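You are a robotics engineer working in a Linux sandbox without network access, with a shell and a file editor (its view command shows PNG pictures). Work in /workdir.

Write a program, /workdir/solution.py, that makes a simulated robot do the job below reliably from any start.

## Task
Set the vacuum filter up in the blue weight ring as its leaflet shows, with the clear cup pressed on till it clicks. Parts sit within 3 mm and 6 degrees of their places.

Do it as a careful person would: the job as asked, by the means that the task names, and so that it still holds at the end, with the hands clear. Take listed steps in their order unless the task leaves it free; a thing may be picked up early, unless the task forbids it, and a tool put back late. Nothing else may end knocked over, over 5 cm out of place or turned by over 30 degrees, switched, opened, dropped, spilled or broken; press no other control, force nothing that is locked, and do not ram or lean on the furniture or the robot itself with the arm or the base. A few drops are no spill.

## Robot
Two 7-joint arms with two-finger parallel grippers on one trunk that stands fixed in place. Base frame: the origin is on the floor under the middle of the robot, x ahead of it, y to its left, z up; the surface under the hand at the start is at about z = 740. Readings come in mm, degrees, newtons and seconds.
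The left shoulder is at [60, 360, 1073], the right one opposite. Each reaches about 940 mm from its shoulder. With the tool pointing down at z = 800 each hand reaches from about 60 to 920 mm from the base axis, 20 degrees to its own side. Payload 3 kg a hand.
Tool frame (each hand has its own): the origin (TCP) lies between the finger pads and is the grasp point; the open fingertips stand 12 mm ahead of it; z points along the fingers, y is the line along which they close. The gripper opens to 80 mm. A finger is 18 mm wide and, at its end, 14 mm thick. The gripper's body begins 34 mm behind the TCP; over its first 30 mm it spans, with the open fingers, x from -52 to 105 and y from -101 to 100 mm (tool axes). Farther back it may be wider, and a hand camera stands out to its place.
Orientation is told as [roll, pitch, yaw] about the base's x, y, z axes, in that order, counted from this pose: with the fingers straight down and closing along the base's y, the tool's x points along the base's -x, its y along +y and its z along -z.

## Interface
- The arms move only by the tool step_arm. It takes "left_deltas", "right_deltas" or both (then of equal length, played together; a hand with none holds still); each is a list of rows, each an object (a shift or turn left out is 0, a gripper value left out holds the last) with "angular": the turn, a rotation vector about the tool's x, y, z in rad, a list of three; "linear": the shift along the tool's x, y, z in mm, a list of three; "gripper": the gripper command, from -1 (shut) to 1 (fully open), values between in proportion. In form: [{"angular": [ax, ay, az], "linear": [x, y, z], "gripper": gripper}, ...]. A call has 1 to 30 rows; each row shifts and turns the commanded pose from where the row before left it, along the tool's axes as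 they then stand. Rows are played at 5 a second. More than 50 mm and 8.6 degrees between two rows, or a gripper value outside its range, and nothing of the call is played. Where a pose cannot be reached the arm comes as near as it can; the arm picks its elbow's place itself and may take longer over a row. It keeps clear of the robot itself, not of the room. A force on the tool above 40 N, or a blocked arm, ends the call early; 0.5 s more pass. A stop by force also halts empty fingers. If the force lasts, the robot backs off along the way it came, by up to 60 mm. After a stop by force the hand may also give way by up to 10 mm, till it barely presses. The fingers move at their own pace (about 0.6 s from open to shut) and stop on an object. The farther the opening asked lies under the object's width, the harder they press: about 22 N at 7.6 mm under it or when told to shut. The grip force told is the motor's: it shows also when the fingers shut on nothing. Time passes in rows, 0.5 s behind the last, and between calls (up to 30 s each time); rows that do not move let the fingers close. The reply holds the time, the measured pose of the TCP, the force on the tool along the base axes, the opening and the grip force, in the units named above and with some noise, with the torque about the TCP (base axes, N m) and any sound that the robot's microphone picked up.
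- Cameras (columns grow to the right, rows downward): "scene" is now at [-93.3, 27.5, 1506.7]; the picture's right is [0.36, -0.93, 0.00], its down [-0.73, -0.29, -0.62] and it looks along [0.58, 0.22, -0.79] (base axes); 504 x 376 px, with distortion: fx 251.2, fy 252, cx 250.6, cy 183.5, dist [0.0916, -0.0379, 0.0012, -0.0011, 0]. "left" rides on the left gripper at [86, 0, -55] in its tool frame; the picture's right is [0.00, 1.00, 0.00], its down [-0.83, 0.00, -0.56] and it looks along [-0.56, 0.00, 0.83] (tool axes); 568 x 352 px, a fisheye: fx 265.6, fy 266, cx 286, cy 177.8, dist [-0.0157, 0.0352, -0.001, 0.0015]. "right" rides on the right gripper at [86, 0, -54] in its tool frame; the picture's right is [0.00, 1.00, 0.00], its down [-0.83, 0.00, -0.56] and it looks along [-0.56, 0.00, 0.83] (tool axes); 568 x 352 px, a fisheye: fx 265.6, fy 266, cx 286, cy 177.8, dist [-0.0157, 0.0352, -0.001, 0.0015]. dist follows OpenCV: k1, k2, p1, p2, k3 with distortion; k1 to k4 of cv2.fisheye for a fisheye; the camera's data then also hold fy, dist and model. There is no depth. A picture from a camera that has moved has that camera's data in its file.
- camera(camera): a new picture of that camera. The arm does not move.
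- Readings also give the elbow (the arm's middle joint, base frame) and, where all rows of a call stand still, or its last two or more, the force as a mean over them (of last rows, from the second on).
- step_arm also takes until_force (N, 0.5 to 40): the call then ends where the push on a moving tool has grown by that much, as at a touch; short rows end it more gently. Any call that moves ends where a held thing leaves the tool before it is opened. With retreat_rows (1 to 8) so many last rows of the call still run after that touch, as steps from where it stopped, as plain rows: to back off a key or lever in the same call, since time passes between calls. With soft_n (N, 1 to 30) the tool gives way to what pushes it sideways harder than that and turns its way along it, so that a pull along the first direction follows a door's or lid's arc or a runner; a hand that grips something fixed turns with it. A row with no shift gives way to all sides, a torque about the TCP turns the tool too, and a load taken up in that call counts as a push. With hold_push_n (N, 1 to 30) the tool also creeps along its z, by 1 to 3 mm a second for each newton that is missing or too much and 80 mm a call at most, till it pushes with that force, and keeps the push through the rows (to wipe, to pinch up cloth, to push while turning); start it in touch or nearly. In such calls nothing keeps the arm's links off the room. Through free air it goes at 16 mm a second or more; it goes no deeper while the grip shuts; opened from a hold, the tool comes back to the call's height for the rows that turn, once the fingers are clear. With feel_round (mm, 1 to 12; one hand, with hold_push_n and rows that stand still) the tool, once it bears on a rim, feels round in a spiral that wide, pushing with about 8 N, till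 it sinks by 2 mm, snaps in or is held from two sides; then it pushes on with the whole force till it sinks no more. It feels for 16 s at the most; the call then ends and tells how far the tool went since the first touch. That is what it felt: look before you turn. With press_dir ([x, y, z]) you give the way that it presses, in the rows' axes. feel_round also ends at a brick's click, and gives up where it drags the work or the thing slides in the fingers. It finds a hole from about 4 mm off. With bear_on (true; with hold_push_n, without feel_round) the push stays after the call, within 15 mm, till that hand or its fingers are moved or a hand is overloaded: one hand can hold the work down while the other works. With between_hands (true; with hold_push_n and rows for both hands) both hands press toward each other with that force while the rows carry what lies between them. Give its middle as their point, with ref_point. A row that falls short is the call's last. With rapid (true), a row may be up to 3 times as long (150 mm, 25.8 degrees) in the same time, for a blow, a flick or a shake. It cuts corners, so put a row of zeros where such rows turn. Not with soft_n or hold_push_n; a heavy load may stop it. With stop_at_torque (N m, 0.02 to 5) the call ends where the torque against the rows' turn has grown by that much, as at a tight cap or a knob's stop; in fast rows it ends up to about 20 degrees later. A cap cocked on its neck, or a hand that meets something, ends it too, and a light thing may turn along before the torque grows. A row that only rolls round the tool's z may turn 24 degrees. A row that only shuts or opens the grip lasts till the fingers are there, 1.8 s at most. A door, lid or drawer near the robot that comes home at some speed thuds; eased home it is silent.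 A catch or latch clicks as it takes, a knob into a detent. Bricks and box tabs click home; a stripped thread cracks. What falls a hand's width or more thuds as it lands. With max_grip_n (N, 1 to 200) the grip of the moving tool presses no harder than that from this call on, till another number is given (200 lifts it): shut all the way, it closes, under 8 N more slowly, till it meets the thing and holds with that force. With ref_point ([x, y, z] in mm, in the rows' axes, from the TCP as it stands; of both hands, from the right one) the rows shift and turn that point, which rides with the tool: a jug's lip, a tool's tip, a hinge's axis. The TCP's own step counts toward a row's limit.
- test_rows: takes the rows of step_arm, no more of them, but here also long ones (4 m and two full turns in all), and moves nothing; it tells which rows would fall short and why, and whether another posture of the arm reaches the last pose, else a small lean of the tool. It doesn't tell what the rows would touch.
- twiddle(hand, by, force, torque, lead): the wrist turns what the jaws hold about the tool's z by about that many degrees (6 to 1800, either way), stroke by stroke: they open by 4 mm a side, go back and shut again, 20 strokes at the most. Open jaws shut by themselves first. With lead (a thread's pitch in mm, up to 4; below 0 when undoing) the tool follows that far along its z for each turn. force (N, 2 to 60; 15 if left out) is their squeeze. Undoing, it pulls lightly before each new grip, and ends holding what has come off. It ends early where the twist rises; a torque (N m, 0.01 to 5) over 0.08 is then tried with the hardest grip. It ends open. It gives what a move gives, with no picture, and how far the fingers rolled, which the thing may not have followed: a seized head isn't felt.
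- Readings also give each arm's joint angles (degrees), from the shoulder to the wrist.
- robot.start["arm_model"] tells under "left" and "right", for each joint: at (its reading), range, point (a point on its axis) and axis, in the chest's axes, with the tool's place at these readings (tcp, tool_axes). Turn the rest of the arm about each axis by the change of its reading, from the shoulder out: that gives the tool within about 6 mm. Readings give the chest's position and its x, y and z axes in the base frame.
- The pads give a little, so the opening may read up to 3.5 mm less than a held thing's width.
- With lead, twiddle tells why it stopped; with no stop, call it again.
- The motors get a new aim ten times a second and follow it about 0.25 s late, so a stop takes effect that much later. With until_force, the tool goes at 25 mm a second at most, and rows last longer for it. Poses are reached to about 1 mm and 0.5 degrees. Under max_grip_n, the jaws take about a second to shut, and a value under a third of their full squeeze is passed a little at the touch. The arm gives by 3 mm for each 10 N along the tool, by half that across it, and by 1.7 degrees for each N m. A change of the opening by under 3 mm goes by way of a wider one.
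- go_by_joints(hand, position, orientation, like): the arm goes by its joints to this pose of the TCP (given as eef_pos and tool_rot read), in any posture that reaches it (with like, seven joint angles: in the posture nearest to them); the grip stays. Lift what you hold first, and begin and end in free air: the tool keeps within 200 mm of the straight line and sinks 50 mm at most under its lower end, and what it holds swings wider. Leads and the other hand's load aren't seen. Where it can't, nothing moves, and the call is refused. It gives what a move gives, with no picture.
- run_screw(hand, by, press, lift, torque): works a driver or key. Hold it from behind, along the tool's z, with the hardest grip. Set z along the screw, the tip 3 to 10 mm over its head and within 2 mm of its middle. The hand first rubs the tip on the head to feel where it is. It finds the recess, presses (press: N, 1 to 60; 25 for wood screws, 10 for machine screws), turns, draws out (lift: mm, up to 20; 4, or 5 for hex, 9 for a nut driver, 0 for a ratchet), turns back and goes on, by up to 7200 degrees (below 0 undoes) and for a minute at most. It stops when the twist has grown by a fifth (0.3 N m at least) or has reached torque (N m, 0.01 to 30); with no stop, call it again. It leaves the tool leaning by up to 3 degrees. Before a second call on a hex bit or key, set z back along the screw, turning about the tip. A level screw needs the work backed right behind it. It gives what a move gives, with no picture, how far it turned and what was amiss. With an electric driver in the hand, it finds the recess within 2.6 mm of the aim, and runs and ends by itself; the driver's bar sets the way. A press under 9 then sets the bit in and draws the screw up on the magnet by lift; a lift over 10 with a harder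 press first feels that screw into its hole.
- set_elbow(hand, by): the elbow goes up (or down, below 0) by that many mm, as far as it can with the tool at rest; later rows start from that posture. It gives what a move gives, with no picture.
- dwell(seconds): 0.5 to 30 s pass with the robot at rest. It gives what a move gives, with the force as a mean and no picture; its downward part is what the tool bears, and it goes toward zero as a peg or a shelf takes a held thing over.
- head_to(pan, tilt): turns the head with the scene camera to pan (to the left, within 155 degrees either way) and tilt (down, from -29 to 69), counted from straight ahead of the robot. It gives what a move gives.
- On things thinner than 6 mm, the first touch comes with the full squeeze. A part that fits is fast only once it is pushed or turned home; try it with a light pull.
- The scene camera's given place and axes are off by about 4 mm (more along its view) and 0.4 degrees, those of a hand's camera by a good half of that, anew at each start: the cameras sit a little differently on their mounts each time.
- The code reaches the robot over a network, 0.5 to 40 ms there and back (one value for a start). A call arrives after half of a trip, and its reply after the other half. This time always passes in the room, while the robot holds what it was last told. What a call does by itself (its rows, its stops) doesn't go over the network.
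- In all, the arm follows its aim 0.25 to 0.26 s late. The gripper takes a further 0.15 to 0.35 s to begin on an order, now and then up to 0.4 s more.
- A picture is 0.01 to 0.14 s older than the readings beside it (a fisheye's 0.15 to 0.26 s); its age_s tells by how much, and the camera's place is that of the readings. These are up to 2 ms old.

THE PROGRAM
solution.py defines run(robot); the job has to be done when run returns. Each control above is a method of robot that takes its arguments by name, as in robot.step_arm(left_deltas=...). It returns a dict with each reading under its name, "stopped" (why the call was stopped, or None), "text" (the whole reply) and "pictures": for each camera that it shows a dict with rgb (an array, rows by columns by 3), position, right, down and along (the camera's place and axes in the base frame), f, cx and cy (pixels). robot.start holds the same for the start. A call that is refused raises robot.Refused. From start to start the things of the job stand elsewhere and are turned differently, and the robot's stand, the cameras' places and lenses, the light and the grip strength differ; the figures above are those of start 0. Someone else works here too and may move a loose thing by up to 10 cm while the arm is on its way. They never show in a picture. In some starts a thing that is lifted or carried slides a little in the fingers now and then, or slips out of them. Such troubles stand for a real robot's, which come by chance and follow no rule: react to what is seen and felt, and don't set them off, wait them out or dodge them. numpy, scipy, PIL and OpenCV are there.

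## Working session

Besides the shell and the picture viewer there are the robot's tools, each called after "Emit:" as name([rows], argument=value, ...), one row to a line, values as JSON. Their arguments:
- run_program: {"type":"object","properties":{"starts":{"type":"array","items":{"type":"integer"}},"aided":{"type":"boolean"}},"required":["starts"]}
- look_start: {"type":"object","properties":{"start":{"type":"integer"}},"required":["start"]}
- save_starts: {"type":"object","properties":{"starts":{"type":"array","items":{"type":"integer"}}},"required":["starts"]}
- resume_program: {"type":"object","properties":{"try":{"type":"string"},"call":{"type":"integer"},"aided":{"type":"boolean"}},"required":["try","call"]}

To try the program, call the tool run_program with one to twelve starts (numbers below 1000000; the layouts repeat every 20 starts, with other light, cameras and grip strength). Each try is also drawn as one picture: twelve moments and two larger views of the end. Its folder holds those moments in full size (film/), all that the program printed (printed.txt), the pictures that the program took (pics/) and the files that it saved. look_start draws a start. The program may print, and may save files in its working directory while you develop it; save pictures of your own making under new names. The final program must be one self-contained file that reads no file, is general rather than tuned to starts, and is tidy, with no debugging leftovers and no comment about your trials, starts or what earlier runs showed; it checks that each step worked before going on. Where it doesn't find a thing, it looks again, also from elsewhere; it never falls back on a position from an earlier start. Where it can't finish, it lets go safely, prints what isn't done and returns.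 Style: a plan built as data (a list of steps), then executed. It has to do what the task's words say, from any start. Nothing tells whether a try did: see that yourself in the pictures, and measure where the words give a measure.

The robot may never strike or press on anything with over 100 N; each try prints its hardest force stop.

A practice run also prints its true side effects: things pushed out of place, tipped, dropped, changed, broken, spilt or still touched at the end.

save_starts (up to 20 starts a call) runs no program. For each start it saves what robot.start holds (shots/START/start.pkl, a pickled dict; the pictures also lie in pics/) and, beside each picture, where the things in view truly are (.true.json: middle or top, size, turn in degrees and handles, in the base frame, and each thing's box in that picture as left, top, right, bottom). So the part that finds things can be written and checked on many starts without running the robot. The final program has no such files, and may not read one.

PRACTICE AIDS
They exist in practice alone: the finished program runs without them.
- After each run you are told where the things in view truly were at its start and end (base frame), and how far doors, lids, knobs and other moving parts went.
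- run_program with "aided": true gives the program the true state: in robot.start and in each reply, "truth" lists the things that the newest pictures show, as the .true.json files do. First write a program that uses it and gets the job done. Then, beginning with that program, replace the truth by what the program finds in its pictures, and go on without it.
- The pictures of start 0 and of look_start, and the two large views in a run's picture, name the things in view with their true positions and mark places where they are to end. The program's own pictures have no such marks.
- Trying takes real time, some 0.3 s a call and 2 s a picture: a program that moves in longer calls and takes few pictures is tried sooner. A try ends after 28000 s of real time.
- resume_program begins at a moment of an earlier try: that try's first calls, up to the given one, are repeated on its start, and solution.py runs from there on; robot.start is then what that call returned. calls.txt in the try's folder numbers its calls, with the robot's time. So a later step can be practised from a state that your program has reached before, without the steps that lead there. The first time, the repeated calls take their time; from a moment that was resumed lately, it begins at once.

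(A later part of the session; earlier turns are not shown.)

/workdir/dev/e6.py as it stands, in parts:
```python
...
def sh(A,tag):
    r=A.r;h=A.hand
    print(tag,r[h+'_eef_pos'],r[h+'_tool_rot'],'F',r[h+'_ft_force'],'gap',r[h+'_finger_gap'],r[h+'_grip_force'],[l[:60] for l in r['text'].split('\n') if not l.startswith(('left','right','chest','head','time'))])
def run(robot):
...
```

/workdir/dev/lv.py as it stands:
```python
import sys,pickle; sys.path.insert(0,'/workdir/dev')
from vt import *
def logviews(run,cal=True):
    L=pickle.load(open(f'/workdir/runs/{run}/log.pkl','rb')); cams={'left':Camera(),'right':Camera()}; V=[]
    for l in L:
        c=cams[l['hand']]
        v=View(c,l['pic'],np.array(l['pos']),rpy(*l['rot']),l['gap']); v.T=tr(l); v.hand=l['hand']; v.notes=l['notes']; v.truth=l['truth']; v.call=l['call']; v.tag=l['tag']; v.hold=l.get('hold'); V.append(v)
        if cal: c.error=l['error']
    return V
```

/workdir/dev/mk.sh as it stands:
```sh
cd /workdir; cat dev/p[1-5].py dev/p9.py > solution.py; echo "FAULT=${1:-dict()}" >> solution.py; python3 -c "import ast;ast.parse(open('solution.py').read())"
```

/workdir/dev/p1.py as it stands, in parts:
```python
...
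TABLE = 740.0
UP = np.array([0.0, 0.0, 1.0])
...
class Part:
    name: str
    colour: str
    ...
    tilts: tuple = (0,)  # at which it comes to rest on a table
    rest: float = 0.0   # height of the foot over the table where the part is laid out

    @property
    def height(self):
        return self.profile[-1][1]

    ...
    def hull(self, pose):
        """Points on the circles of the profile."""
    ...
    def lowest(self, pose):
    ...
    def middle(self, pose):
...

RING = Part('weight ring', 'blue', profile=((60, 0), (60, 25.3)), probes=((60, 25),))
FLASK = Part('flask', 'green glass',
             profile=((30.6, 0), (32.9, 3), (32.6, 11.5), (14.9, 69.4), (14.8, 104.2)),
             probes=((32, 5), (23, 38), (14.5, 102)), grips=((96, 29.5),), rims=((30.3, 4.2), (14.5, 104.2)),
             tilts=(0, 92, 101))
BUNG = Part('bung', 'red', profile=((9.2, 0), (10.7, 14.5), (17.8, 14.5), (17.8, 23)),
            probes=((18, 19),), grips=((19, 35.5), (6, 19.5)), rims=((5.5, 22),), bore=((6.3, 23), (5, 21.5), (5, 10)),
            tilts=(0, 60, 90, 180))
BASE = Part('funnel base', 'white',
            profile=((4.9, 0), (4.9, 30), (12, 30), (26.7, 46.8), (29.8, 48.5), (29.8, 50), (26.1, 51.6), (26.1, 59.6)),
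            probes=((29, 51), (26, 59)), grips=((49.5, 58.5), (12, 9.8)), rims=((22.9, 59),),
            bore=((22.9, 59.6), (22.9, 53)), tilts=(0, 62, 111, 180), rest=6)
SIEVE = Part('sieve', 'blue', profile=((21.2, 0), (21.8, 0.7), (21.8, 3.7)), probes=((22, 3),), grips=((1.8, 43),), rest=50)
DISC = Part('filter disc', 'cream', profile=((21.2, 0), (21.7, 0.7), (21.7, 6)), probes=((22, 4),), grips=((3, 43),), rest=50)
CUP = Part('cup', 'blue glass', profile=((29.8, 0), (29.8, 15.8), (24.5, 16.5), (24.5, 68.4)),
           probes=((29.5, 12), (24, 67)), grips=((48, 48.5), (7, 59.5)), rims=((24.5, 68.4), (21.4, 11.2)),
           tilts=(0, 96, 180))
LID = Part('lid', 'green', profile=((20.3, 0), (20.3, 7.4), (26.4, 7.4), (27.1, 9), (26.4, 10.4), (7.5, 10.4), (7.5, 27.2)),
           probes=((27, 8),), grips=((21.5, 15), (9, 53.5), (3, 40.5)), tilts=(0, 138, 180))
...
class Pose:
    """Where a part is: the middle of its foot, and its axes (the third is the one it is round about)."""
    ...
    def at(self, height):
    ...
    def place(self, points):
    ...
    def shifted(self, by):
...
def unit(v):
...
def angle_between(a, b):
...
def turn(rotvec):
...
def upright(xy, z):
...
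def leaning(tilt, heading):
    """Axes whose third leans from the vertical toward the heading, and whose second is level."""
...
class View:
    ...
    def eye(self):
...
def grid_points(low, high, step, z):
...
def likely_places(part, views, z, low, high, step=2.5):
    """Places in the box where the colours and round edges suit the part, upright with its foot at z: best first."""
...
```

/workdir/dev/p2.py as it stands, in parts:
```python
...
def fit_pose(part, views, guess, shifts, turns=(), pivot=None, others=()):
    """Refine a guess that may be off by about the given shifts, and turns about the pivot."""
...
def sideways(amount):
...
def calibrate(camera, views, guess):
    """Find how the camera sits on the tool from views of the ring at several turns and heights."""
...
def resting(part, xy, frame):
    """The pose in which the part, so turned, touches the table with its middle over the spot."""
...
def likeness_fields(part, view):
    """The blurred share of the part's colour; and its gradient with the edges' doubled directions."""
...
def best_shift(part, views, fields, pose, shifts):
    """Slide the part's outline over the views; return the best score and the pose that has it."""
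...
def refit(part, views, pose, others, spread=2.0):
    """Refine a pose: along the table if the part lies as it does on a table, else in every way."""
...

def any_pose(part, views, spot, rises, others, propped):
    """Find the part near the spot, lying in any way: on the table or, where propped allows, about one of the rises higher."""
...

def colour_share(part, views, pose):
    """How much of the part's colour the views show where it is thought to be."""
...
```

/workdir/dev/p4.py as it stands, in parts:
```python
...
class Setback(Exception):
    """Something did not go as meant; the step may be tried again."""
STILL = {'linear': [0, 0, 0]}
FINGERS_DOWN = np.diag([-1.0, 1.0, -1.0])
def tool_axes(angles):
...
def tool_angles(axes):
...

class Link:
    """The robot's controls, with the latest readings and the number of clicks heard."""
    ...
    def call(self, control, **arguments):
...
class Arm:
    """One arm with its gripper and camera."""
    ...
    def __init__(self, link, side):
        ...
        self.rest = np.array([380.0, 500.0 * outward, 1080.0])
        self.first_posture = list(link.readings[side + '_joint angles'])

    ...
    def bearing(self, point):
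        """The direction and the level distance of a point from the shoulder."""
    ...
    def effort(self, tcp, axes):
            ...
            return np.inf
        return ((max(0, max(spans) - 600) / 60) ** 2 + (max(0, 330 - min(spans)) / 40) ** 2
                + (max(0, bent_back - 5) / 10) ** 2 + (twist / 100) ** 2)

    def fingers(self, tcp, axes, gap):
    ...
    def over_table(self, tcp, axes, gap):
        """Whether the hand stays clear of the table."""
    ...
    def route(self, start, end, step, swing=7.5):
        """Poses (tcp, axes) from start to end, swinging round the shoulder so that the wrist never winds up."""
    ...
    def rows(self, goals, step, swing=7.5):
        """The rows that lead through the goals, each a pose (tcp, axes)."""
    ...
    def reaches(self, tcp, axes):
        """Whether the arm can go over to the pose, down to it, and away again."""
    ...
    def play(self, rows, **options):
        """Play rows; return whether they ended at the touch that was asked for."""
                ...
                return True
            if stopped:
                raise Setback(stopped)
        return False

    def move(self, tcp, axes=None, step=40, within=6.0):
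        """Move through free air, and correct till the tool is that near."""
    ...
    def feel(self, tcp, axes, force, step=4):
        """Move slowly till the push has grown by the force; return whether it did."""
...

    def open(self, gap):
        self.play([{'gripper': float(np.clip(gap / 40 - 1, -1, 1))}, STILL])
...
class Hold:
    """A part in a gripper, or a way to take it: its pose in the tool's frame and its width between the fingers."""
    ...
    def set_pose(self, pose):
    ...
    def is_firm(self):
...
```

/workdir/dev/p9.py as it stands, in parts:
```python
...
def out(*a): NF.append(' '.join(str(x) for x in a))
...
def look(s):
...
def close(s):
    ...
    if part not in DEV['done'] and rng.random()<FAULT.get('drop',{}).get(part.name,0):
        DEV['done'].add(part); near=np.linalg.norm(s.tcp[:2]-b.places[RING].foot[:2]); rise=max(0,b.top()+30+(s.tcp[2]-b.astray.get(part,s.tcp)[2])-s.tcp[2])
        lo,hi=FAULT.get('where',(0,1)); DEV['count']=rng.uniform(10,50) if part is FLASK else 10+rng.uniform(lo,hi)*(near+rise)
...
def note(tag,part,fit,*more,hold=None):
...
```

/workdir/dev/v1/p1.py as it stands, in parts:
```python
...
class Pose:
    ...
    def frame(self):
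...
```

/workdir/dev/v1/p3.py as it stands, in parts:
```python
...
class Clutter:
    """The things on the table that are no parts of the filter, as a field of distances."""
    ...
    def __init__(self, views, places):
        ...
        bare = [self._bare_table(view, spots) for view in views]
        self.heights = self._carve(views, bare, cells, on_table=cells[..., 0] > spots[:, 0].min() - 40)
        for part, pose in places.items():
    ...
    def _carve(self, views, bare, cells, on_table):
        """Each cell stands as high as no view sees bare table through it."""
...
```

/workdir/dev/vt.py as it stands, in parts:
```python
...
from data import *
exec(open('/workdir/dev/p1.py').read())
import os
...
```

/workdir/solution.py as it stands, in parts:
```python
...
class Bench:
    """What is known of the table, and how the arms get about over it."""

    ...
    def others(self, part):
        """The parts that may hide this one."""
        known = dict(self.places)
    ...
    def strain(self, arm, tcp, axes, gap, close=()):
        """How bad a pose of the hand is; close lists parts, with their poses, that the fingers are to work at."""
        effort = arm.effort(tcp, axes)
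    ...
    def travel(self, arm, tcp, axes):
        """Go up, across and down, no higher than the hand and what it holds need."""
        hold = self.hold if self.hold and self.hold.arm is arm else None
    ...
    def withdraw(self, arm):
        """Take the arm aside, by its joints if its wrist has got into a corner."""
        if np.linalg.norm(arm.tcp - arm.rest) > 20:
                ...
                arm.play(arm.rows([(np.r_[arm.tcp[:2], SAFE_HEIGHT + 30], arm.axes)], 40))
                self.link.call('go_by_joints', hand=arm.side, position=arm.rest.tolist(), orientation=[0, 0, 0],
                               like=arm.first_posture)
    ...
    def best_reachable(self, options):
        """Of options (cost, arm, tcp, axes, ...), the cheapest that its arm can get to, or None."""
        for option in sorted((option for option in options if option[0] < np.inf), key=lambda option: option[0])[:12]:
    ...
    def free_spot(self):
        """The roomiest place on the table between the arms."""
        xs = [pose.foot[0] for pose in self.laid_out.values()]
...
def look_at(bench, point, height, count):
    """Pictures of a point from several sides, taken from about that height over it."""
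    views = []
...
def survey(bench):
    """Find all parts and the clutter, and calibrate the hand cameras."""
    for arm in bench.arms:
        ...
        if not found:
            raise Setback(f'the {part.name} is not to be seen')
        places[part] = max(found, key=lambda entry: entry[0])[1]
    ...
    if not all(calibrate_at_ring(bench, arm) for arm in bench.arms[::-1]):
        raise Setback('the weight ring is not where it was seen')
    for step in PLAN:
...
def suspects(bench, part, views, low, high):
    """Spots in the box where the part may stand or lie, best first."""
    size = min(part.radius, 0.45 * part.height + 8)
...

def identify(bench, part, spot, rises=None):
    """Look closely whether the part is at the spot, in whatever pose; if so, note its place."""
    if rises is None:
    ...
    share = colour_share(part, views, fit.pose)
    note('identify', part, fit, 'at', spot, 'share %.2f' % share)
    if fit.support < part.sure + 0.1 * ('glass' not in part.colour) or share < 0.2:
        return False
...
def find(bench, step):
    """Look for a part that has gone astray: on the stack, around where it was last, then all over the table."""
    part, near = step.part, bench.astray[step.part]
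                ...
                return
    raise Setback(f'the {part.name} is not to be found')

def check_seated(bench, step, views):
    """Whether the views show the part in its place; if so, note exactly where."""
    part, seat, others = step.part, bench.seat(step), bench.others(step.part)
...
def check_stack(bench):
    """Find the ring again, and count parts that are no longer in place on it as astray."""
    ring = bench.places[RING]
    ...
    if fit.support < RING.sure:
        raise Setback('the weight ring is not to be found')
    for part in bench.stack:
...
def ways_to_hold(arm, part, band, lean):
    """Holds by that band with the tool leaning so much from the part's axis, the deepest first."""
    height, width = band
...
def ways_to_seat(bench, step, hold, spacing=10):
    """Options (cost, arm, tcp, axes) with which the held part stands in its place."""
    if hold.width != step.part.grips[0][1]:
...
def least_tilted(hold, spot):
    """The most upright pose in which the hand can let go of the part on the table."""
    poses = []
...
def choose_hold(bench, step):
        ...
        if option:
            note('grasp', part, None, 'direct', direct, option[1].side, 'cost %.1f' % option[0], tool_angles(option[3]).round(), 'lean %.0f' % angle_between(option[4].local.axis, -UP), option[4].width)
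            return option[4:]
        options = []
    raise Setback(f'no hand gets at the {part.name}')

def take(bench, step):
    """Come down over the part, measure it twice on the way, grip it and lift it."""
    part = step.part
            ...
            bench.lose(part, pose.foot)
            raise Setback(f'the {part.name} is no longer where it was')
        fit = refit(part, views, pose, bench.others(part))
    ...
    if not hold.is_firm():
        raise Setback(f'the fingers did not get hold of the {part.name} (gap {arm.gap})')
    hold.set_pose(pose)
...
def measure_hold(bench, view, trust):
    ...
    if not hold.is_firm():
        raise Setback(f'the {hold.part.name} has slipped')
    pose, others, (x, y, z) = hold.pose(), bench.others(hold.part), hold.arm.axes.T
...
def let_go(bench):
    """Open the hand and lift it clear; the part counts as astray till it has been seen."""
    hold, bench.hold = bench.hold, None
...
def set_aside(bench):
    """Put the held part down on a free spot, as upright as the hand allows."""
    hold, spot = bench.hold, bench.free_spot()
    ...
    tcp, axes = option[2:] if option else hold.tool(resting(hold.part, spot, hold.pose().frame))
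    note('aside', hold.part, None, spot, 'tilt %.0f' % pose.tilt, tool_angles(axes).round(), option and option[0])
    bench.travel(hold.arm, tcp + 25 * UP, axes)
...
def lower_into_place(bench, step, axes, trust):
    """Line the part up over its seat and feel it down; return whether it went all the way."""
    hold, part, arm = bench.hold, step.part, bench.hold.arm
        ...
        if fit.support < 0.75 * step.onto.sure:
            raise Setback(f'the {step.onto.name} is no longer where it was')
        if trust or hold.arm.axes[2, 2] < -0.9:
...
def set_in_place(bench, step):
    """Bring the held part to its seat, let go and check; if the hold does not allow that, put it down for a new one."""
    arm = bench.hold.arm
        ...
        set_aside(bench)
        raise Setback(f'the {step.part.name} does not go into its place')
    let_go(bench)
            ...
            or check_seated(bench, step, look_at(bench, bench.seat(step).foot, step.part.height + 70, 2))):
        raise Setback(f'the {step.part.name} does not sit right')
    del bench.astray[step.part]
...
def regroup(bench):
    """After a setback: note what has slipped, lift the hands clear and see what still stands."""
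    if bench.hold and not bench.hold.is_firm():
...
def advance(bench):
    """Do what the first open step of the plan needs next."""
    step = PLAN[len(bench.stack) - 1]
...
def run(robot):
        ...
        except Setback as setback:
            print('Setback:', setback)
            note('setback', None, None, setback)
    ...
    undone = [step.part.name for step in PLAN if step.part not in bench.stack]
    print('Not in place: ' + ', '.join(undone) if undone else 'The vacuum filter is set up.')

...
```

```bash
cd /workdir/dev; cat > t12.py <<'EOF'
from lv import *
ims=[]
for run,i,part in (('019_start43',33,DISC),('020_start57',33,DISC),('021_start60',33,DISC),('021_start60',29,SIEVE)):
    V=logviews(run); v=V[i]
    base=[Pose(n[2],n[3]) for w in V[:i] for n in w.notes if n[0]=='target' and n[1]=='funnel base'][-1]
    seat=base.shifted((53 if part is SIEVE else 57)*UP)
    ims.append(np.vstack([draw(v,part,seat,half=48,others=[(BASE,base)],dots=d) for d in (False,True)]))
cv2.imwrite('/tmp/a.png',np.hstack(ims)[...,::-1])
EOF
python3 t12.py
```

```text
(no output)
```

View /tmp/a.png

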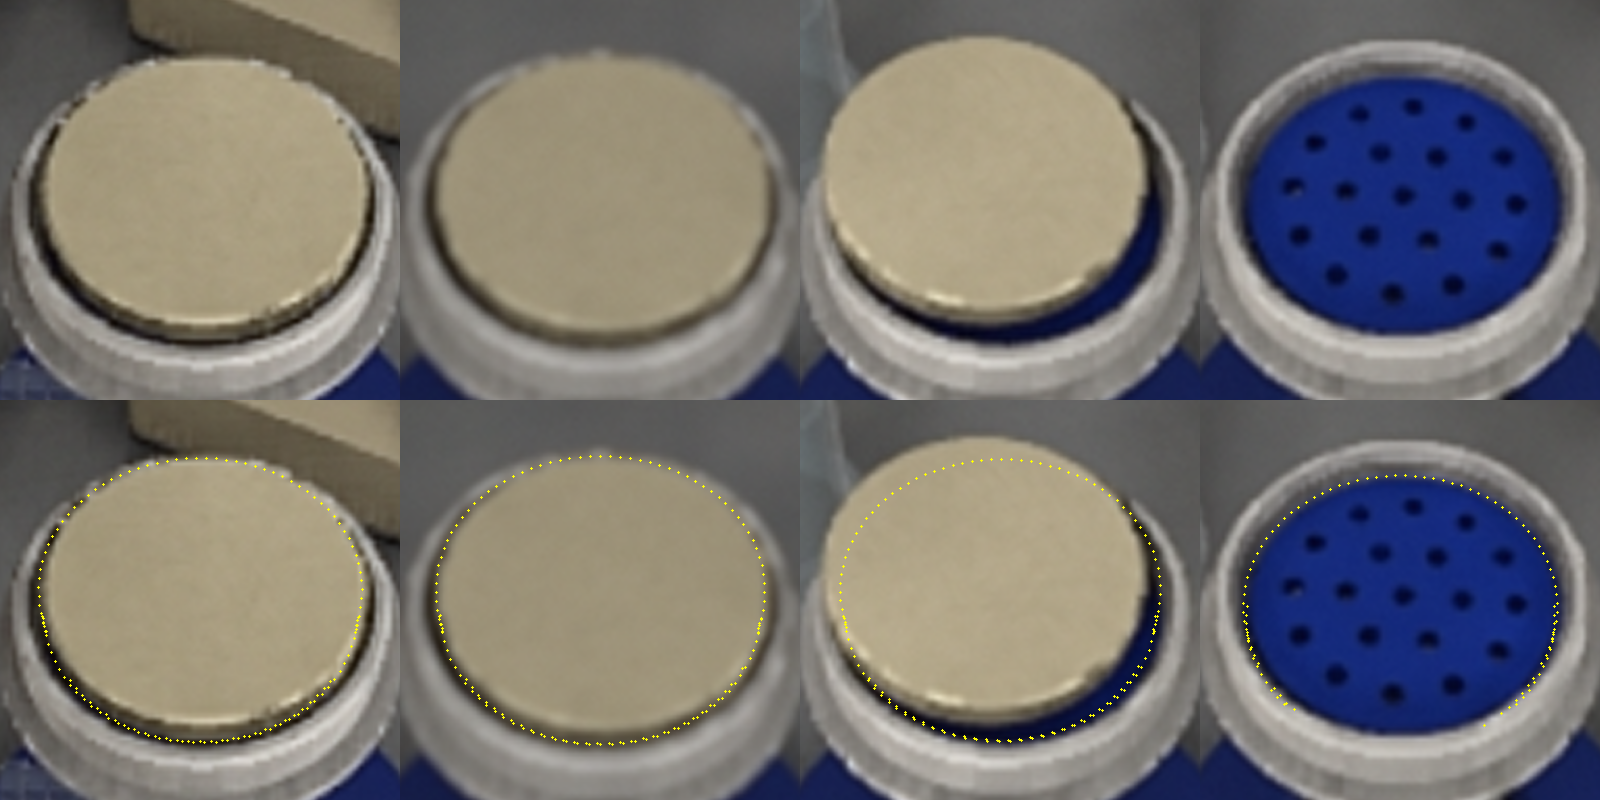

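```bash
cd /workdir; mkdir -p dev/v2; cp dev/p[1-59].py dev/v2/; cat > dev/p5.py <<'EOF'


# ------------------------------------------------------------------------------------ the bench

SURVEY = {'left': ((380, 320), (620, 320), (620, 40)), 'right': ((380, 40), (380, -240), (620, -240))}
SAFE_HEIGHT = 1070
WORK_AREA = np.array([200, -520]), np.array([880, 560])


class Bench:
    """What is known of the table, and how the arms get about over it."""

    def __init__(self, robot):
        self.link = Link(robot)
        self.arms = [Arm(self.link, side) for side in ('left', 'right')]
        self.places = {}        # part: its pose as last known, unless it is in a hand
        self.astray = set()     # the parts that may no longer be there
        self.stack = [RING]     # the parts that are in place, from the bottom up
        self.hold = None
        self.clutter = None
        self.surveyed = False
        self.overviews = 0
        self.reached_for = []   # the tool poses in which a hand has gone for a part

    def holds(self, arm):
        return self.hold is not None and self.hold.arm is arm

    def lose(self, part, pose):
        self.places[part] = pose
        self.astray.add(part)

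    def seat(self, step):
        return self.places[step.onto].shifted(step.seat * UP)

    def top(self):
        return max(self.places[part].at(part.height)[2] for part in self.stack)

    def stacked(self):
        return [(part, self.places[part]) for part in self.stack]

    def others(self, part):
        """The parts that may hide this one."""
        known = list(self.places.items()) + ([(self.hold.part, self.hold.pose())] if self.hold else [])
        return [(other, pose) for other, pose in known if other is not part and 'glass' not in other.colour]

    def distance_to_parts(self, points, spare=()):
        """How far each point is from the parts, each taken as a row of columns."""
        nearest = np.full(len(points), 500.0)
        for part, pose in self.places.items():
            if part not in spare:
                radii, heights = np.array(part.profile if pose.tilt > 20 else [(part.radius, part.height)]).T
                centres = pose.at(heights[:, None])
                aside = np.linalg.norm(points[:, None, :2] - centres[:, :2], axis=-1) - radii - part.spout
                above = points[:, None, 2] - centres[:, 2] - radii * np.hypot(*pose.axis[:2])
                outside = np.hypot(np.maximum(aside, 0), np.maximum(above, 0))
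                nearest = np.minimum(nearest, np.min(outside + np.minimum(np.maximum(aside, above), 0), axis=1))
        return nearest

    def distance(self, points, spare=()):
        return np.minimum(self.clutter.distance(points), self.distance_to_parts(points, spare))

    def strain(self, arm, tcp, axes, gap, close=()):
        """How bad a pose of the hand is; close lists parts, with their poses, that the fingers are to work at."""
        effort = arm.effort(tcp, axes)
        if effort == np.inf or not arm.over_table(tcp, axes, gap):
            return np.inf
        for (points, radius), wanted, least in zip(arm.shape(tcp, axes, gap), (12, 22, 30), (0, 3, 3)):
            room = self.distance_to_parts(points, [part for part, _ in close]).min() - radius
            near = min([points[:, 2].min() - TABLE - radius] + [part.distance(pose, points).min() for part, pose in close])
            if room < 1 or near < least:
                return np.inf
            room = min(room, self.clutter.distance(points).min() - radius)
            effort += (max(0, wanted - room) / 6) ** 2 + 30 * (room < 2) + (least > 0) * (max(0, 14 - near) / 4) ** 2
        return effort

    def travel(self, arm, tcp, axes):
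        """Go up, across and down, no higher than the hand and what it holds need."""
        def clear(point, frame):
            bodies = list(arm.shape(point, frame, arm.gap))
            if self.holds(arm):
                bodies.append((self.hold.part.hull(self.hold.pose(point, frame)), 0))
            return all(min(self.distance(points).min(), points[:, 2].min() - TABLE) - radius > 18
                       for points, radius in bodies)

        height = max(arm.tcp[2], tcp[2])
        while self.clutter and height < SAFE_HEIGHT and not all(clear(*pose) for pose in arm.route(
                (np.r_[arm.tcp[:2], height], arm.axes), (np.r_[tcp[:2], height], axes), 15)):
            height += 8
        step = 30 if self.holds(arm) else 42
        arm.move(np.r_[arm.tcp[:2], height], step=step)
        arm.move(np.r_[tcp[:2], height], axes, step)
        arm.move(tcp, axes, step)

    def withdraw(self, arm):
        """Take the arm aside, by its joints if its wrist has got into a corner."""
        if np.linalg.norm(arm.tcp - arm.rest) < 20:
            return
        if abs(self.link.readings[arm.side + '_joint angles'][4]) < 120:
            self.travel(arm, arm.rest, FINGERS_DOWN)
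        else:
            arm.play(arm.rows([(np.r_[arm.tcp[:2], SAFE_HEIGHT + 30], arm.axes)], 40))
            self.link.call('go_by_joints', hand=arm.side, position=arm.rest.tolist(), orientation=[0, 0, 0],
                           like=arm.first_posture)

    def make_way(self, arm):
        for other in self.arms:
            if other is not arm:
                self.withdraw(other)

    def best_reachable(self, options):
        """Of options (cost, arm, tcp, axes, ...), the cheapest that its arm can get to, or None."""
        missed = []
        for option in sorted((option for option in options if option[0] < np.inf), key=lambda option: option[0]):
            arm, tcp, axes = option[1:4]
            if len(missed) < 16 and not any(arm is other and alike((tcp, axes), pose) for other, pose in missed):
                self.make_way(arm)
                if arm.reaches(tcp, axes):
                    return option
                note('unreach', None, None, arm.side, tcp, tool_angles(axes), self.link.readings['text'][:170])
                missed.append((arm, (tcp, axes)))
        return None

    def free_spot(self):
        """The roomiest place on the table between the arms."""
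        spots = grid_points((400, -220), (720, 260), 15, TABLE + 10).reshape(-1, 3)
        spots = spots[spots[:, 0] > self.clutter.front + 60]
        room = np.minimum(self.distance(spots), 110) + 0.4 * np.minimum(self.distance(spots + 60 * UP), 150)
        return spots[np.argmax(room - 0.1 * np.linalg.norm(spots[:, :2] - [500, 0], axis=1)), :2]


# --------------------------------------------------------------------------------------- looking

def overview(bench):
    """Pictures of the whole work area, each time from somewhere else."""
    views, aside = [], (0, 1, -1)[bench.overviews % 3]
    bench.overviews += 1
    for arm in bench.arms:
        if not bench.holds(arm):
            bench.make_way(arm)
            for x, y in SURVEY[arm.side]:
                bench.travel(arm, np.array([x, y + 60 * aside, SAFE_HEIGHT]), tool_axes([0, 8, 15 * aside]))
                views.append(arm.look())
    return views


def look_at(bench, point, height, count):
    """Pictures of a point from several sides, taken from about that height over it."""
    views = []
    for _ in range(count):
        options = []
        for arm, twist, rise, back in product(bench.arms, range(-120, 121, 30), (0, 40, 80, 130), (40, 110)):
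            if not bench.holds(arm):
                axes = tool_axes([0, 0, arm.bearing(point)[0] + twist])
                tcp = point + back * axes[:, 0] + (height + rise) * UP
                again = sum(12 * max(0, view.axes[:, 0] @ axes[:, 0]) ** 2 for view in views)
                cost = rise / 20 + back / 35 + again + 3 * (np.linalg.norm(arm.tcp - arm.rest) < 20)
                options.append((cost + bench.strain(arm, tcp, axes, 80), arm, tcp, axes))
        option = bench.best_reachable([option for option in options if option[0] < 50])
        if option:
            _, arm, tcp, axes = option
            bench.travel(arm, tcp, axes)
            views.append(arm.look())
    return views


def find_standing(part, views):
    """The best fit of the part anywhere in the work area, standing as it is laid out."""
    z = TABLE + part.rest
    found = [(score, fit_pose(part, views, upright(xy, z), sideways(4)))
             for score, xy in likely_places(part, views, z, *WORK_AREA)[:3]]
    if not found:
        raise Setback(f'the {part.name} is not to be seen')
    return max(found, key=lambda entry: entry[0] + entry[1].support)[1]


def calibrate_at_ring(bench, arm):
    """Find how the camera sits on this hand."""
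    bench.make_way(arm)
    ring = bench.places[RING]
    heading, distance = arm.bearing(ring.foot)
    spot = ring.foot[:2] - max(0, distance - 690) * unit(ring.foot[:2] - arm.shoulder[:2])
    views = []
    for twist, height in ((-45, 260), (-45, 145), (45, 145), (45, 260)):
        bench.travel(arm, np.r_[spot, TABLE + height], tool_axes([0, 0, heading + twist]))
        views.append(arm.look())
    fit = calibrate(arm.camera, views, ring)
    note('cal', RING, fit, arm.camera.error)
    if fit.support < 0.7:
        arm.camera.error = np.zeros(6)
        raise Setback('the weight ring is not where it was seen')
    bench.places[RING] = fit.pose


def survey(bench):
    """Find all parts and the clutter, and calibrate the hand cameras."""
    for arm in bench.arms:
        arm.move(np.r_[arm.tcp[:2], max(arm.tcp[2], SAFE_HEIGHT)])
        arm.open(80)
    views = overview(bench)
    bench.places = {part: find_standing(part, views).pose for part in [RING] + [step.part for step in PLAN]}
    bench.clutter = Clutter(views, bench.places)
    for arm in bench.arms[::-1]:
        calibrate_at_ring(bench, arm)
    for step in PLAN:
        bench.places[step.part] = fit_pose(step.part, views, bench.places[step.part], sideways(2)).pose
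    bench.surveyed = True


def suspects(bench, part, views, low, high):
    """Spots in the box where the part may stand or lie, best first."""
    size = min(part.radius, 0.45 * part.height + 8)
    lying = replace(part, probes=((0.8 * size, size),))
    found = [(score - 0.4 * (bench.clutter.distance(np.r_[xy, z + 10][None])[0] == 0), xy)
             for shape, z in {(part, TABLE), (part, TABLE + part.rest), (lying, TABLE)}
             for score, xy in likely_places(shape, views, z, low, high)[:8]]
    taken = [(pose.foot[:2], other.radius + 12) for other, pose in bench.places.items()
             if other.colour == part.colour and other not in bench.astray]
    spots = []
    for _, xy in sorted(found, key=lambda entry: -entry[0]):
        if all(np.linalg.norm(xy - spot) > reach for spot, reach in taken):
            spots.append(xy)
            taken.append((xy, 25))
    return spots


def identify(bench, part, spot, rises):
    """Look closely whether the part is at the spot, in whatever pose; if so, note its place."""
    def possible(pose):
        points = part.hull(pose)
        free = all(other.distance(known, points).min() > -3 for other, known in bench.places.items()
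                   if other not in bench.astray and other is not part)
        grounded = min(abs(part.lowest(pose) - TABLE - rest) for rest in (0, part.rest)) < 2
        return free and (grounded or bench.distance(points, [part]).min() < 12)

    views = look_at(bench, np.r_[spot, TABLE + rises[0]], max(part.height + 50, 125), 3)
    fit = any_pose(part, views, spot, rises, bench.others(part), possible) if views else None
    if fit is None:
        return False
    share = colour_share(part, views, fit.pose)
    note('identify', part, fit, 'at', spot, 'share %.2f' % share)
    if fit.support < part.sure + 0.1 * ('glass' not in part.colour) or fit.points < 90 or share < 0.2:
        return False
    bench.places[part] = upright(fit.pose.foot, fit.pose.foot[2]) if fit.pose.tilt < 2.5 else fit.pose
    bench.astray.remove(part)
    return True


def find(bench, step):
    """Look for a part that has gone astray: on the stack, around where it was last, then all over the table."""
    part = step.part
    near = part.middle(bench.places[part])[:2]
    if step.onto in bench.stack and np.linalg.norm(near - bench.seat(step).foot[:2]) < 50:
        seat = bench.seat(step).foot
        if identify(bench, part, seat[:2], np.arange(seat[2], bench.top() + 8, 6) - TABLE):
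            return
    tried = []
    for everywhere in (False, True):
        views = overview(bench) if everywhere else look_at(bench, np.r_[near, TABLE], 270, 3)
        spots = suspects(bench, part, views, *(WORK_AREA if everywhere else (near - 200, near + 200)))
        spots = [spot for spot in spots if all(np.linalg.norm(spot - old) > 20 for old in tried)]
        for spot in spots[:4 if everywhere else 2]:
            tried.append(spot)
            if identify(bench, part, spot, range(0, 57, 7)):
                return
    raise Setback(f'the {part.name} is not to be found')


def is_seated(bench, step, pose):
    part = step.part
    return np.linalg.norm(part.middle(pose) - part.middle(bench.seat(step))) < 2.6 and pose.tilt < 5.5


def check_seated(bench, step, views, if_hidden=False):
    """Whether the views show the part in its place; if so, note exactly where."""
    part, seat, others = step.part, bench.seat(step), bench.others(step.part)
    fit = fit_pose(part, views, seat, 1.5 * np.eye(3), sideways(2.5), part.middle(seat), others)
    note('placed', part, fit, 'off', part.middle(fit.pose) - part.middle(seat))
    if fit.points < 40:
        return if_hidden
    if fit.support < part.sure or not is_seated(bench, step, fit.pose):
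        return False
    bench.places[part] = fit_pose(part, views, seat, sideways(1.5), others=others).pose
    return True


def check_stack(bench):
    """Find the ring again, and count parts that are no longer in place on it as astray."""
    ring = bench.places[RING]
    views = look_at(bench, ring.foot, bench.top() - TABLE + 70, 2)
    fit = fit_pose(RING, views, ring, sideways(3), others=bench.others(RING))
    if fit.support < RING.sure:
        fit = find_standing(RING, overview(bench))
    note('ring', RING, fit)
    if fit.support < RING.sure:
        raise Setback('the weight ring is not to be found')
    shift = fit.pose.foot - ring.foot
    if np.linalg.norm(shift) > 1.5:
        for part in bench.stack:
            bench.places[part] = bench.places[part].shifted(shift)
    if np.linalg.norm(shift) > 10:
        views = look_at(bench, fit.pose.foot, bench.top() - TABLE + 70, 2)
    while len(bench.stack) > 1 and not check_seated(bench, PLAN[len(bench.stack) - 2], views, if_hidden=True):
        bench.astray.add(bench.stack.pop())


# -------------------------------------------------------------------------------------- handling

def ways_to_hold(arm, part, band, lean):
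    """Holds by that band with the tool leaning so much from the part's axis, the deepest first."""
    height, width = band
    axes = tool_axes([0, lean, 0])
    for ahead in (3.5, 6, 8.5, 10.8):
        tcp = height * UP - ahead * axes[:, 2]
        if part.distance(upright((0, 0), 0), arm.fingers(tcp, axes, width + 4)).min() > 1.2:
            yield ahead, Hold(arm, part, width, Pose(-tcp @ axes, axes.T))


def ways_to_seat(bench, step, hold, spacing=10):
    """Options (cost, arm, tcp, axes) with which the held part stands in its place."""
    if hold.width != step.part.grips[0][1]:
        return []
    tools = [hold.tool(bench.seat(step).spun(spin)) for spin in range(0, 360, spacing)]
    close = bench.stacked() + [(step.part, bench.seat(step))]
    return [(bench.strain(hold.arm, *tool, hold.opening, close), hold.arm, *tool) for tool in tools]


def ways_to_take(bench, hold, pose):
    """Options (cost, tcp, axes, pose) with which the hand gets that hold, the fingers closing level."""
    part, options = hold.part, []
    on_stack = np.linalg.norm((part.middle(pose) - bench.places[RING].foot)[:2]) < FLASK.radius
    for spun in (pose.spun(spin) for spin in range(0, 360, 10)):
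        if abs(spun.frame[2, 1]) < 0.12:
            tool = hold.tool(spun)
            cost = bench.strain(hold.arm, *tool, hold.opening, [(part, spun)] + on_stack * bench.stacked())
            options.append((cost + 10 * sum(alike(tool, old) for old in bench.reached_for), *tool, spun))
    return [option for option in options if option[0] < 80]


def least_tilted(hold, spot):
    """The most upright pose in which the hand can let go of the part on the table."""
    poses = []
    for pitch, drop in product(range(-70, 71, 10), (0, 8)):
        pose = resting(hold.part, spot, tool_axes([0, pitch, 0]) @ hold.local.frame).shifted(drop * UP)
        if hold.arm.over_table(*hold.tool(pose.shifted(-4 * UP * (not hold.part.flat))), hold.opening):
            poses.append((pose.tilt + drop, pose))
    return min(poses, key=lambda entry: entry[0], default=(0, None))[1]


def direct_holds(bench, step, pose):
    """Options (cost, arm, tcp, axes, hold, pose) with which the part can go straight to its place."""
    part, options = step.part, []
    for lean, arm in product([0] if part.flat else sorted(range(-60, 61, 10), key=abs), bench.arms):
        penalty = (lean / 10) ** 2 / (1 + pose.tilt / 10)
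        if penalty < min((option[0] for option in options), default=np.inf):
            for ahead, hold in ways_to_hold(arm, part, part.grips[0], lean):
                takes = ways_to_take(bench, hold, pose)
                after = min(option[0] for option in ways_to_seat(bench, step, hold, 30)) if takes else np.inf
                options += [(cost + ahead + penalty + after, arm, tcp, axes, hold, spun)
                            for cost, tcp, axes, spun in takes if after < 60]
    return options


def righting_holds(bench, step, pose):
    """Options (cost, arm, tcp, axes, hold, pose) with which the part can be put down as upright as may be."""
    part, options = step.part, []
    for lean, arm, band in product([0] if part.flat else range(-180, 180, 10), bench.arms, part.grips):
        for ahead, hold in ways_to_hold(arm, part, band, lean):
            takes = ways_to_take(bench, hold, pose)
            down = least_tilted(hold, pose.foot[:2]) if takes else None
            if down:
                options += [(cost + ahead + down.tilt, arm, tcp, axes, hold, spun) for cost, tcp, axes, spun in takes]
    return options


def choose_hold(bench, step):
    """The best hold on the part, and the part's pose as that hold counts it."""
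    part, pose = step.part, bench.places[step.part]
    if part.flat and pose.tilt > 90:
        pose = Pose(pose.at(part.height), pose.frame @ FINGERS_DOWN)
    pose = Pose(pose.foot, leaning(pose.tilt, np.degrees(np.arctan2(pose.axis[1], pose.axis[0]))))
    for holds in (direct_holds, righting_holds):
        option = bench.best_reachable(holds(bench, step, pose))
        if option:
            note('grasp', part, None, holds.__name__, option[1].side, 'cost %.1f' % option[0], tool_angles(option[3]).round(), 'lean %.0f' % angle_between(option[4].local.axis, -UP), option[4].width)
            return option[4:]
    raise Setback(f'no hand gets at the {part.name}')


def take(bench, step):
    """Come down over the part, measure it twice on the way, grip it and lift it."""
    part = step.part
    hold, pose = choose_hold(bench, step)
    arm, views = hold.arm, []
    tcp, axes = hold.tool(pose)
    bench.reached_for.append((tcp, axes))
    bench.astray.add(part)
    clear = part.hull(pose)[:, 2].max() + 8 - arm.fingers(tcp, axes, 0)[:, 2].min()
    bench.travel(arm, tcp + (clear + 45) * UP, axes)
    for rise in (clear + 45, clear):
        arm.descend(hold.tool(pose)[0] + rise * UP, axes, within=2)
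        views.append(arm.look())
        fit = refit(part, views[-1:], pose, bench.others(part))
        note('look', part, fit)
        if fit.points > 40 and fit.support < part.sure:
            raise Setback(f'the {part.name} is no longer where it was')
        fit = refit(part, views, pose, bench.others(part))
        pose = Pose(fit.pose.foot, pose.frame if pose.tilt < 0.01 else fit.pose.frame)
    tcp, axes = hold.tool(pose)
    arm.open(hold.opening)
    arm.move(tcp + clear * UP, axes, 20, within=0.8)
    arm.descend(tcp, axes, within=0.6)
    arm.close()
    if not hold.is_firm():
        note('gap', part, None, arm.gap)
        raise Setback(f'the fingers did not get hold of the {part.name}')
    hold.set_pose(pose)
    hold.local.foot[1] = 0
    bench.hold = hold
    bench.astray.remove(part)
    del bench.places[part]
    arm.move(arm.tcp + (20 + part.stem) * UP, axes, 12)


def measure_hold(bench, view, trust):
    """See how the part sits in the fingers: it may have slid down, shifted or turned.

    With trust, a slide is preferred unless the picture clearly shows more.
    """
    hold = bench.hold
    if not hold.is_firm():
        raise Setback(f'the {hold.part.name} has slipped')
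    pose, others, (x, y, z) = hold.pose(), bench.others(hold.part), hold.arm.axes.T
    slid = fit_pose(hold.part, [view], pose.shifted(-3 * UP), [3.5 * UP], others=others)
    free = fit_pose(hold.part, [view], slid.pose, [2 * x, 0.7 * y, 2 * z], [4 * y, 1.5 * x], hold.arm.tcp, others)
    moved = np.linalg.norm((free.pose.foot - slid.pose.foot)[:2]) > 2 or angle_between(free.pose.axis, pose.axis) > 3.5
    fit = free if not trust or (moved and free.support > slid.support + 0.1) else slid
    note('slid', hold.part, slid, 'by', slid.pose.foot - pose.foot, hold=pose)
    note('free', hold.part, free, 'by', free.pose.foot - slid.pose.foot, 'USED' * (fit is free))
    if fit.support > hold.part.sure:
        hold.set_pose(fit.pose)


def let_go(bench):
    """Open the hand and lift it clear; the part counts as astray till it has been seen."""
    hold, bench.hold = bench.hold, None
    bench.lose(hold.part, hold.pose())
    hold.arm.open(hold.opening)
    hold.arm.move(hold.arm.tcp + 55 * UP, step=15)


def set_aside(bench):
    """Put the held part down on a free spot, as upright as the hand allows."""
    hold, spot = bench.hold, bench.free_spot()
    pose = least_tilted(hold, spot) or resting(hold.part, spot, hold.pose().frame)
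    gap = (hold.part.lowest(pose) - TABLE) * UP
    tools = [hold.tool(resting(hold.part, spot, leaning(0, heading) @ pose.frame).shifted(gap))
             for heading in range(0, 360, 15)]
    option = bench.best_reachable([(bench.strain(hold.arm, *tool, hold.opening), hold.arm, *tool) for tool in tools])
    tcp, axes = option[2:] if option else hold.tool(resting(hold.part, spot, hold.pose().frame))
    note('aside', hold.part, None, spot, 'tilt %.0f' % pose.tilt, tool_angles(axes).round(), option and option[0])
    bench.travel(hold.arm, tcp + 25 * UP, axes)
    hold.arm.feel(tcp - 2 * UP, axes, 3)
    let_go(bench)


def seating_pose(bench, step, axes):
    """The tool's pose, near those axes, with the held part upright in its place.

    The fingers do not fit into the base, so a plate is let go with the fingertips on the base's rim.
    """
    hold, seat = bench.hold, bench.seat(step).foot
    axis = axes @ hold.local.axis
    axes = turn(angle_between(axis, UP) * unit(np.cross(axis, UP))) @ axes
    toward_ring = np.clip(bench.places[RING].foot - seat, -0.5, 0.5) * [1, 1, 0]
    tcp = seat + toward_ring - axes @ hold.local.foot
    if step.part.flat:
        tcp[2] = max(tcp[2], bench.places[BASE].at(BASE.height)[2] + Arm.FINGERTIP)
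    return tcp, axes


def lower_into_place(bench, step, axes, trust):
    """Line the part up over its seat and feel it down; return whether it went all the way."""
    part, arm = step.part, bench.hold.arm
    entry = 0 if part.flat else bench.top() - bench.seat(step).foot[2]
    tcp, axes = seating_pose(bench, step, axes)
    bench.travel(arm, tcp + (entry + 22) * UP, axes)
    view = arm.look()
    measure_hold(bench, view, trust)
    fit = fit_pose(step.onto, [view], bench.places[step.onto], sideways(1.5), others=bench.others(step.onto))
    note('target', step.onto, fit)
    if fit.points > 40:
        if fit.support < 0.75 * step.onto.sure:
            raise Setback(f'the {step.onto.name} is no longer where it was')
        bench.places[step.onto] = fit.pose
    tcp, axes = seating_pose(bench, step, axes)
    arm.move(tcp + (entry + 4) * UP, axes, 10, within=0.5)
    touched = entry > 12 and arm.feel(tcp + 5 * UP, axes, step.push, 4)
    if entry > 12 and not touched:
        arm.move(tcp + 5 * UP, axes, within=0.5)
    touched = touched or arm.feel(tcp - 6 * UP, axes, step.push, 3)
    if touched and step.clicks and not bench.link.clicks:
        arm.feel(arm.tcp - 8 * UP, axes, 15, 2)
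    note('down', part, None, 'off', arm.tcp - tcp, touched, 'clicks', bench.link.clicks, 'force', bench.link.readings[arm.side + '_ft_force'])
    if step.clicks and bench.link.clicks:
        return True
    if touched and arm.tcp[2] - tcp[2] > 2.5 and not part.flat:
        measure_hold(bench, arm.look(), trust)
        tcp, axes = seating_pose(bench, step, axes)
    return touched and arm.tcp[2] - tcp[2] < 2.5


def accept(bench, step, views):
    """Check that the part sits right, from more sides if the views leave a doubt, and count it as done."""
    if not ((views and check_seated(bench, step, views))
            or check_seated(bench, step, look_at(bench, bench.seat(step).foot, step.part.height + 70, 2))):
        raise Setback(f'the {step.part.name} does not sit right')
    bench.astray.discard(step.part)
    bench.stack.append(step.part)


def set_in_place(bench, step):
    """Bring the held part to its seat, let go and check; if the hold does not allow that, put it down for a new one."""
    arm = bench.hold.arm
    option = bench.best_reachable([(cost + (angle_between(axes[:, 1], arm.axes[:, 1]) / 100) ** 2, arm, tcp, axes)
                                   for cost, arm, tcp, axes in ways_to_seat(bench, step, bench.hold) if cost < 80])
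    if option is None:
        set_aside(bench)
        return
    bench.link.clicks = 0
    for attempt in range(3):
        if lower_into_place(bench, step, option[3], trust=attempt == 0):
            let_go(bench)
            accept(bench, step, [arm.look()])
            return
        arm.move(arm.tcp + 20 * UP, step=10)
    set_aside(bench)
    raise Setback(f'the {step.part.name} does not go into its place')


def centre_plate(bench, step):
    """Sweep a plate that rests on the base's rim into the recess, closing the fingers just over the rim, both ways."""
    plate, rim = step.part, bench.places[BASE].at(BASE.height)
    off, tcp = plate.middle(bench.places[plate]) - rim, rim + (Arm.FINGERTIP + 2) * UP
    close = [(BASE, bench.places[BASE]), (plate, bench.seat(step))]
    bench.astray.add(plate)
    for quarter in (90, 0):
        frames = [tool_axes([0, 0, np.degrees(np.arctan2(off[1], off[0])) + quarter + half]) for half in (0, 180)]
        option = bench.best_reachable([(bench.strain(arm, tcp, axes, 80, close), arm, tcp, axes)
                                       for arm in bench.arms for axes in frames])
        note('centre', plate, None, off, option and option[0])
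        if option:
            _, arm, _, axes = option
            bench.travel(arm, tcp + 25 * UP, axes)
            arm.open(80)
            arm.descend(tcp, axes, within=0.5)
            arm.play([{'gripper': gap / 40 - 1} for gap in np.linspace(75, 2 * plate.radius + 0.5, 8)] + [STILL] * 2)
            arm.open(80)
            arm.move(tcp + 45 * UP, axes, 15)
    accept(bench, step, [])


def regroup(bench):
    """After a setback: note what has slipped, lift the hands clear and see what still stands."""
    if bench.hold and not bench.hold.is_firm():
        part, pose = bench.hold.part, bench.hold.pose()
        bench.lose(part, resting(part, part.middle(pose)[:2], pose.frame))
        bench.hold = None
    for arm in bench.arms:
        if arm.tcp[2] < SAFE_HEIGHT - 20:
            if not bench.holds(arm):
                arm.open(arm.gap + 16)
            arm.play(arm.rows([(arm.tcp + 60 * UP, arm.axes)], 15))
        if not bench.holds(arm):
            arm.open(80)
    if bench.surveyed:
        check_stack(bench)


# -------------------------------------------------------------------------------------- the plan

@dataclass(frozen=True)
class Step:
    part: Part
    onto: Part
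    seat: float             # height of the part's foot over the foot of the part that it goes onto
    push: float             # force with which it is set down
    clicks: bool = False


PLAN = (
    Step(FLASK, onto=RING, seat=8, push=5),
    Step(BUNG, onto=FLASK, seat=90, push=6),
    Step(BASE, onto=BUNG, seat=-7, push=6),
    Step(SIEVE, onto=BASE, seat=53, push=3),
    Step(DISC, onto=BASE, seat=57, push=3),
    Step(CUP, onto=BASE, seat=51, push=12, clicks=True),
    Step(LID, onto=CUP, seat=61, push=4),
)
SPARE_ROUNDS = 24
REPEATS = 3


def advance(bench):
    """Do what the first open step of the plan needs next."""
    step = PLAN[len(bench.stack) - 1]
    part = step.part
    if bench.hold and bench.hold.part is not part:
        set_aside(bench)
    for lost in [step for step in PLAN if step.part in bench.astray]:
        find(bench, lost)
    if not bench.hold:
        pose, seat = bench.places[part], bench.seat(step)
        if is_seated(bench, step, pose) and (bench.link.clicks or not step.clicks):
            bench.places[part] = upright(pose.foot, seat.foot[2])
            bench.stack.append(part)
            return
        if part.flat and np.linalg.norm(part.middle(pose) - seat.foot) < part.radius:
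            centre_plate(bench, step)
            return
        take(bench, step)
    set_in_place(bench, step)


def run(robot):
    bench, setbacks = Bench(robot), []
    for _ in range(len(PLAN) + SPARE_ROUNDS):
        try:
            if setbacks:
                regroup(bench)
            if not bench.surveyed:
                survey(bench)
            advance(bench)
            setbacks = []
        except Setback as setback:
            print('Setback:', setback)
            note('setback', None, None, setback)
            setbacks.append(str(setback))
        if len(bench.stack) > len(PLAN) or any(setbacks.count(text) >= REPEATS for text in setbacks):
            break
    for arm in bench.arms:
        try:
            if bench.holds(arm):
                set_aside(bench)
            bench.withdraw(arm)
        except Setback as setback:
            print('Setback:', setback)
    undone = [step.part.name for step in PLAN if step.part not in bench.stack]
    print('Not in place: ' + ', '.join(undone) if undone else 'The vacuum filter is set up.')
EOF
python3 - <<'EOF'
import re
def sub(f,a,b,n=1):
    s=open(f).read(); assert s.count(a)>=1,(f,a); open(f,'w').write(s.replace(a,b) if n==0 else s.replace(a,b,n))
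p='/workdir/dev/p1.py'
sub(p,"    rest: float = 0.0   # height of the foot over the table where the part is laid out\n","    rest: float = 0.0   # height of the foot over the table where the part is laid out\n    stem: float = 0.0   # the length that sticks in its stand\n    spout: float = 0.0  # how far a side arm stands out of the profile\n")
sub(p,"tilts=(0, 92, 101))","tilts=(0, 92, 101), spout=6)")
sub(p,"rest=6)","rest=6, stem=30)")
sub(p,"probes=((60, 25),))","probes=((60, 25),), bore=((34, 25.3), (34, 8)))")
sub(p,"             tilts=(0, 92, 101), spout=6)","             bore=((11, 104.2), (11, 60)), tilts=(0, 92, 101), spout=6)")
sub(p,"           tilts=(0, 96, 180))","           bore=((21.4, 68.4), (21.4, 0)), tilts=(0, 96, 180))")
p='/workdir/dev/p3.py'
sub(p,"        self.heights = self._carve(views, bare, cells, on_table=cells[..., 0] > spots[:, 0].min() - 40)","        self.front = spots[:, 0].min() - 40\n        self.heights = self._carve(views, bare, cells, on_table=cells[..., 0] > self.front)")
p='/workdir/dev/p4.py'
sub(p,"class Link:",'''def alike(one, other):
    """Whether two poses (tcp, axes) of a tool are much the same."""
    return np.linalg.norm(one[0] - other[0]) < 25 and np.abs(one[1] - other[1]).max() < 0.3


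class Link:''')
sub(p,"""            if stopped:
                raise Setback(stopped)""","""            if stopped:
                slipped = 'left the tool' in stopped
                raise Setback(f'the {self.side} hand has ' + ('lost what it held' if slipped else 'met something'))""")
sub(p,"    def open(self, gap):",'''    def descend(self, tcp, axes, within):
        """Come down close to things, stopping at any touch."""
        if self.tcp[2] - tcp[2] > 5 and self.feel(tcp, axes, 6, 5):
            raise Setback(f'the {self.side} hand has met something')
        self.move(tcp, axes, 20, within)

    def open(self, gap):''')
sub(p,"""        return ((max(0, max(spans) - 600) / 60) ** 2 + (max(0, 330 - min(spans)) / 40) ** 2
                + (max(0, bent_back - 5) / 10) ** 2 + (twist / 100) ** 2)""","""        other_shoulder = np.linalg.norm((tcp - self.shoulder * [1, -1, 1])[:2])
        excess = (max(spans) - 600) / 60, (330 - min(spans)) / 40, (bent_back - 5) / 10, (330 - other_shoulder) / 30
        return np.sum(np.maximum(excess, 0) ** 2) + (twist / 100) ** 2""")
p='/workdir/dev/p2.py'
s=open(p).read()
a=s.index("def any_pose"); b=s.index("def colour_share")
s=s[:a]+'''def any_pose(part, views, spot, rises, others, possible):
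    """The best possible fit near the spot, with the part lying in any way on the table or about one of the rises higher."""
    fields = [likeness_fields(part, view) for view in views]

    def best_guesses(tilts, heights, count):
        shifts = np.vstack([grid_points((-27, -27), (28, 28), 3, height).reshape(-1, 3) for height in heights])
        guesses = [best_shift(part, views, fields, resting(part, spot, leaning(tilt, heading)), shifts) for tilt in tilts
                   for heading in np.linspace(0, 360, max(1, round(24 * np.sin(np.radians(tilt)))), endpoint=False)]
        return [pose for _, pose in sorted(guesses, key=lambda guess: -guess[0])[:count]]

    settled = [pose for tilt in part.tilts for pose in best_guesses([tilt], [0], 2)] + best_guesses([0], [part.rest], 1)
    fits = [(0.1, refit(part, views, pose, others, 3)) for pose in settled]
    fits += [(0.0, fit_pose(part, views, pose, 3 * np.eye(3), 6 * pose.frame.T[:2], part.middle(pose), others))
             for pose in best_guesses(range(0, 91 if part.flat else 181, 15), rises, 6)]
    fits = [(bonus + fit.support, fit) for bonus, fit in fits
            if fit.points >= 90 and part.lowest(fit.pose) > TABLE - 2 and possible(fit.pose)]
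    return max(fits, key=lambda entry: entry[0], default=(0, None))[1]


'''+s[b:]
open(p,'w').write(s)
sub('/workdir/dev/p5.py'," or fit.points < 90 or share"," or share")
sub('/workdir/dev/p9.py',"(s.tcp[2]-b.astray.get(part,s.tcp)[2])","(s.tcp[2]-b.places[part].foot[2])")
EOF
grep -n "bore" dev/p1.py
```

```text
30:    bore: tuple = ()    # the recess in its top: (radius, height), from the top downward
58:        side = [(4 * r, 4 * (h + 50)) for r, h in self.profile + self.bore]
82:RING = Part('weight ring', 'blue', profile=((60, 0), (60, 25.3)), probes=((60, 25),), bore=((34, 25.3), (34, 8)))
86:             bore=((11, 104.2), (11, 60)), tilts=(0, 92, 101), spout=6)
88:            probes=((18, 19),), grips=((19, 35.5), (6, 19.5)), rims=((5.5, 22),), bore=((6.3, 23), (5, 21.5), (5, 10)),
93:            bore=((22.9, 59.6), (22.9, 53)), tilts=(0, 62, 111, 180), rest=6, stem=30)
98:           bore=((21.4, 68.4), (21.4, 0)), tilts=(0, 96, 180))
```

```bash
cd /workdir; sh dev/mk.sh "dict(offset={'sieve':(3,7),'filter disc':(3,7)})"; cat > dev/sum.sh <<'EOF'
for d in "$@"; do echo "== $d"; grep -E 'INJECT|setback|identify|aside|centre|gap  |righting|thud|crash|Error|File|unreach' $d/notes.txt | cut -c1-${W:-175} | head -${N:-30}; done
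EOF
```

```text
(no output)
```

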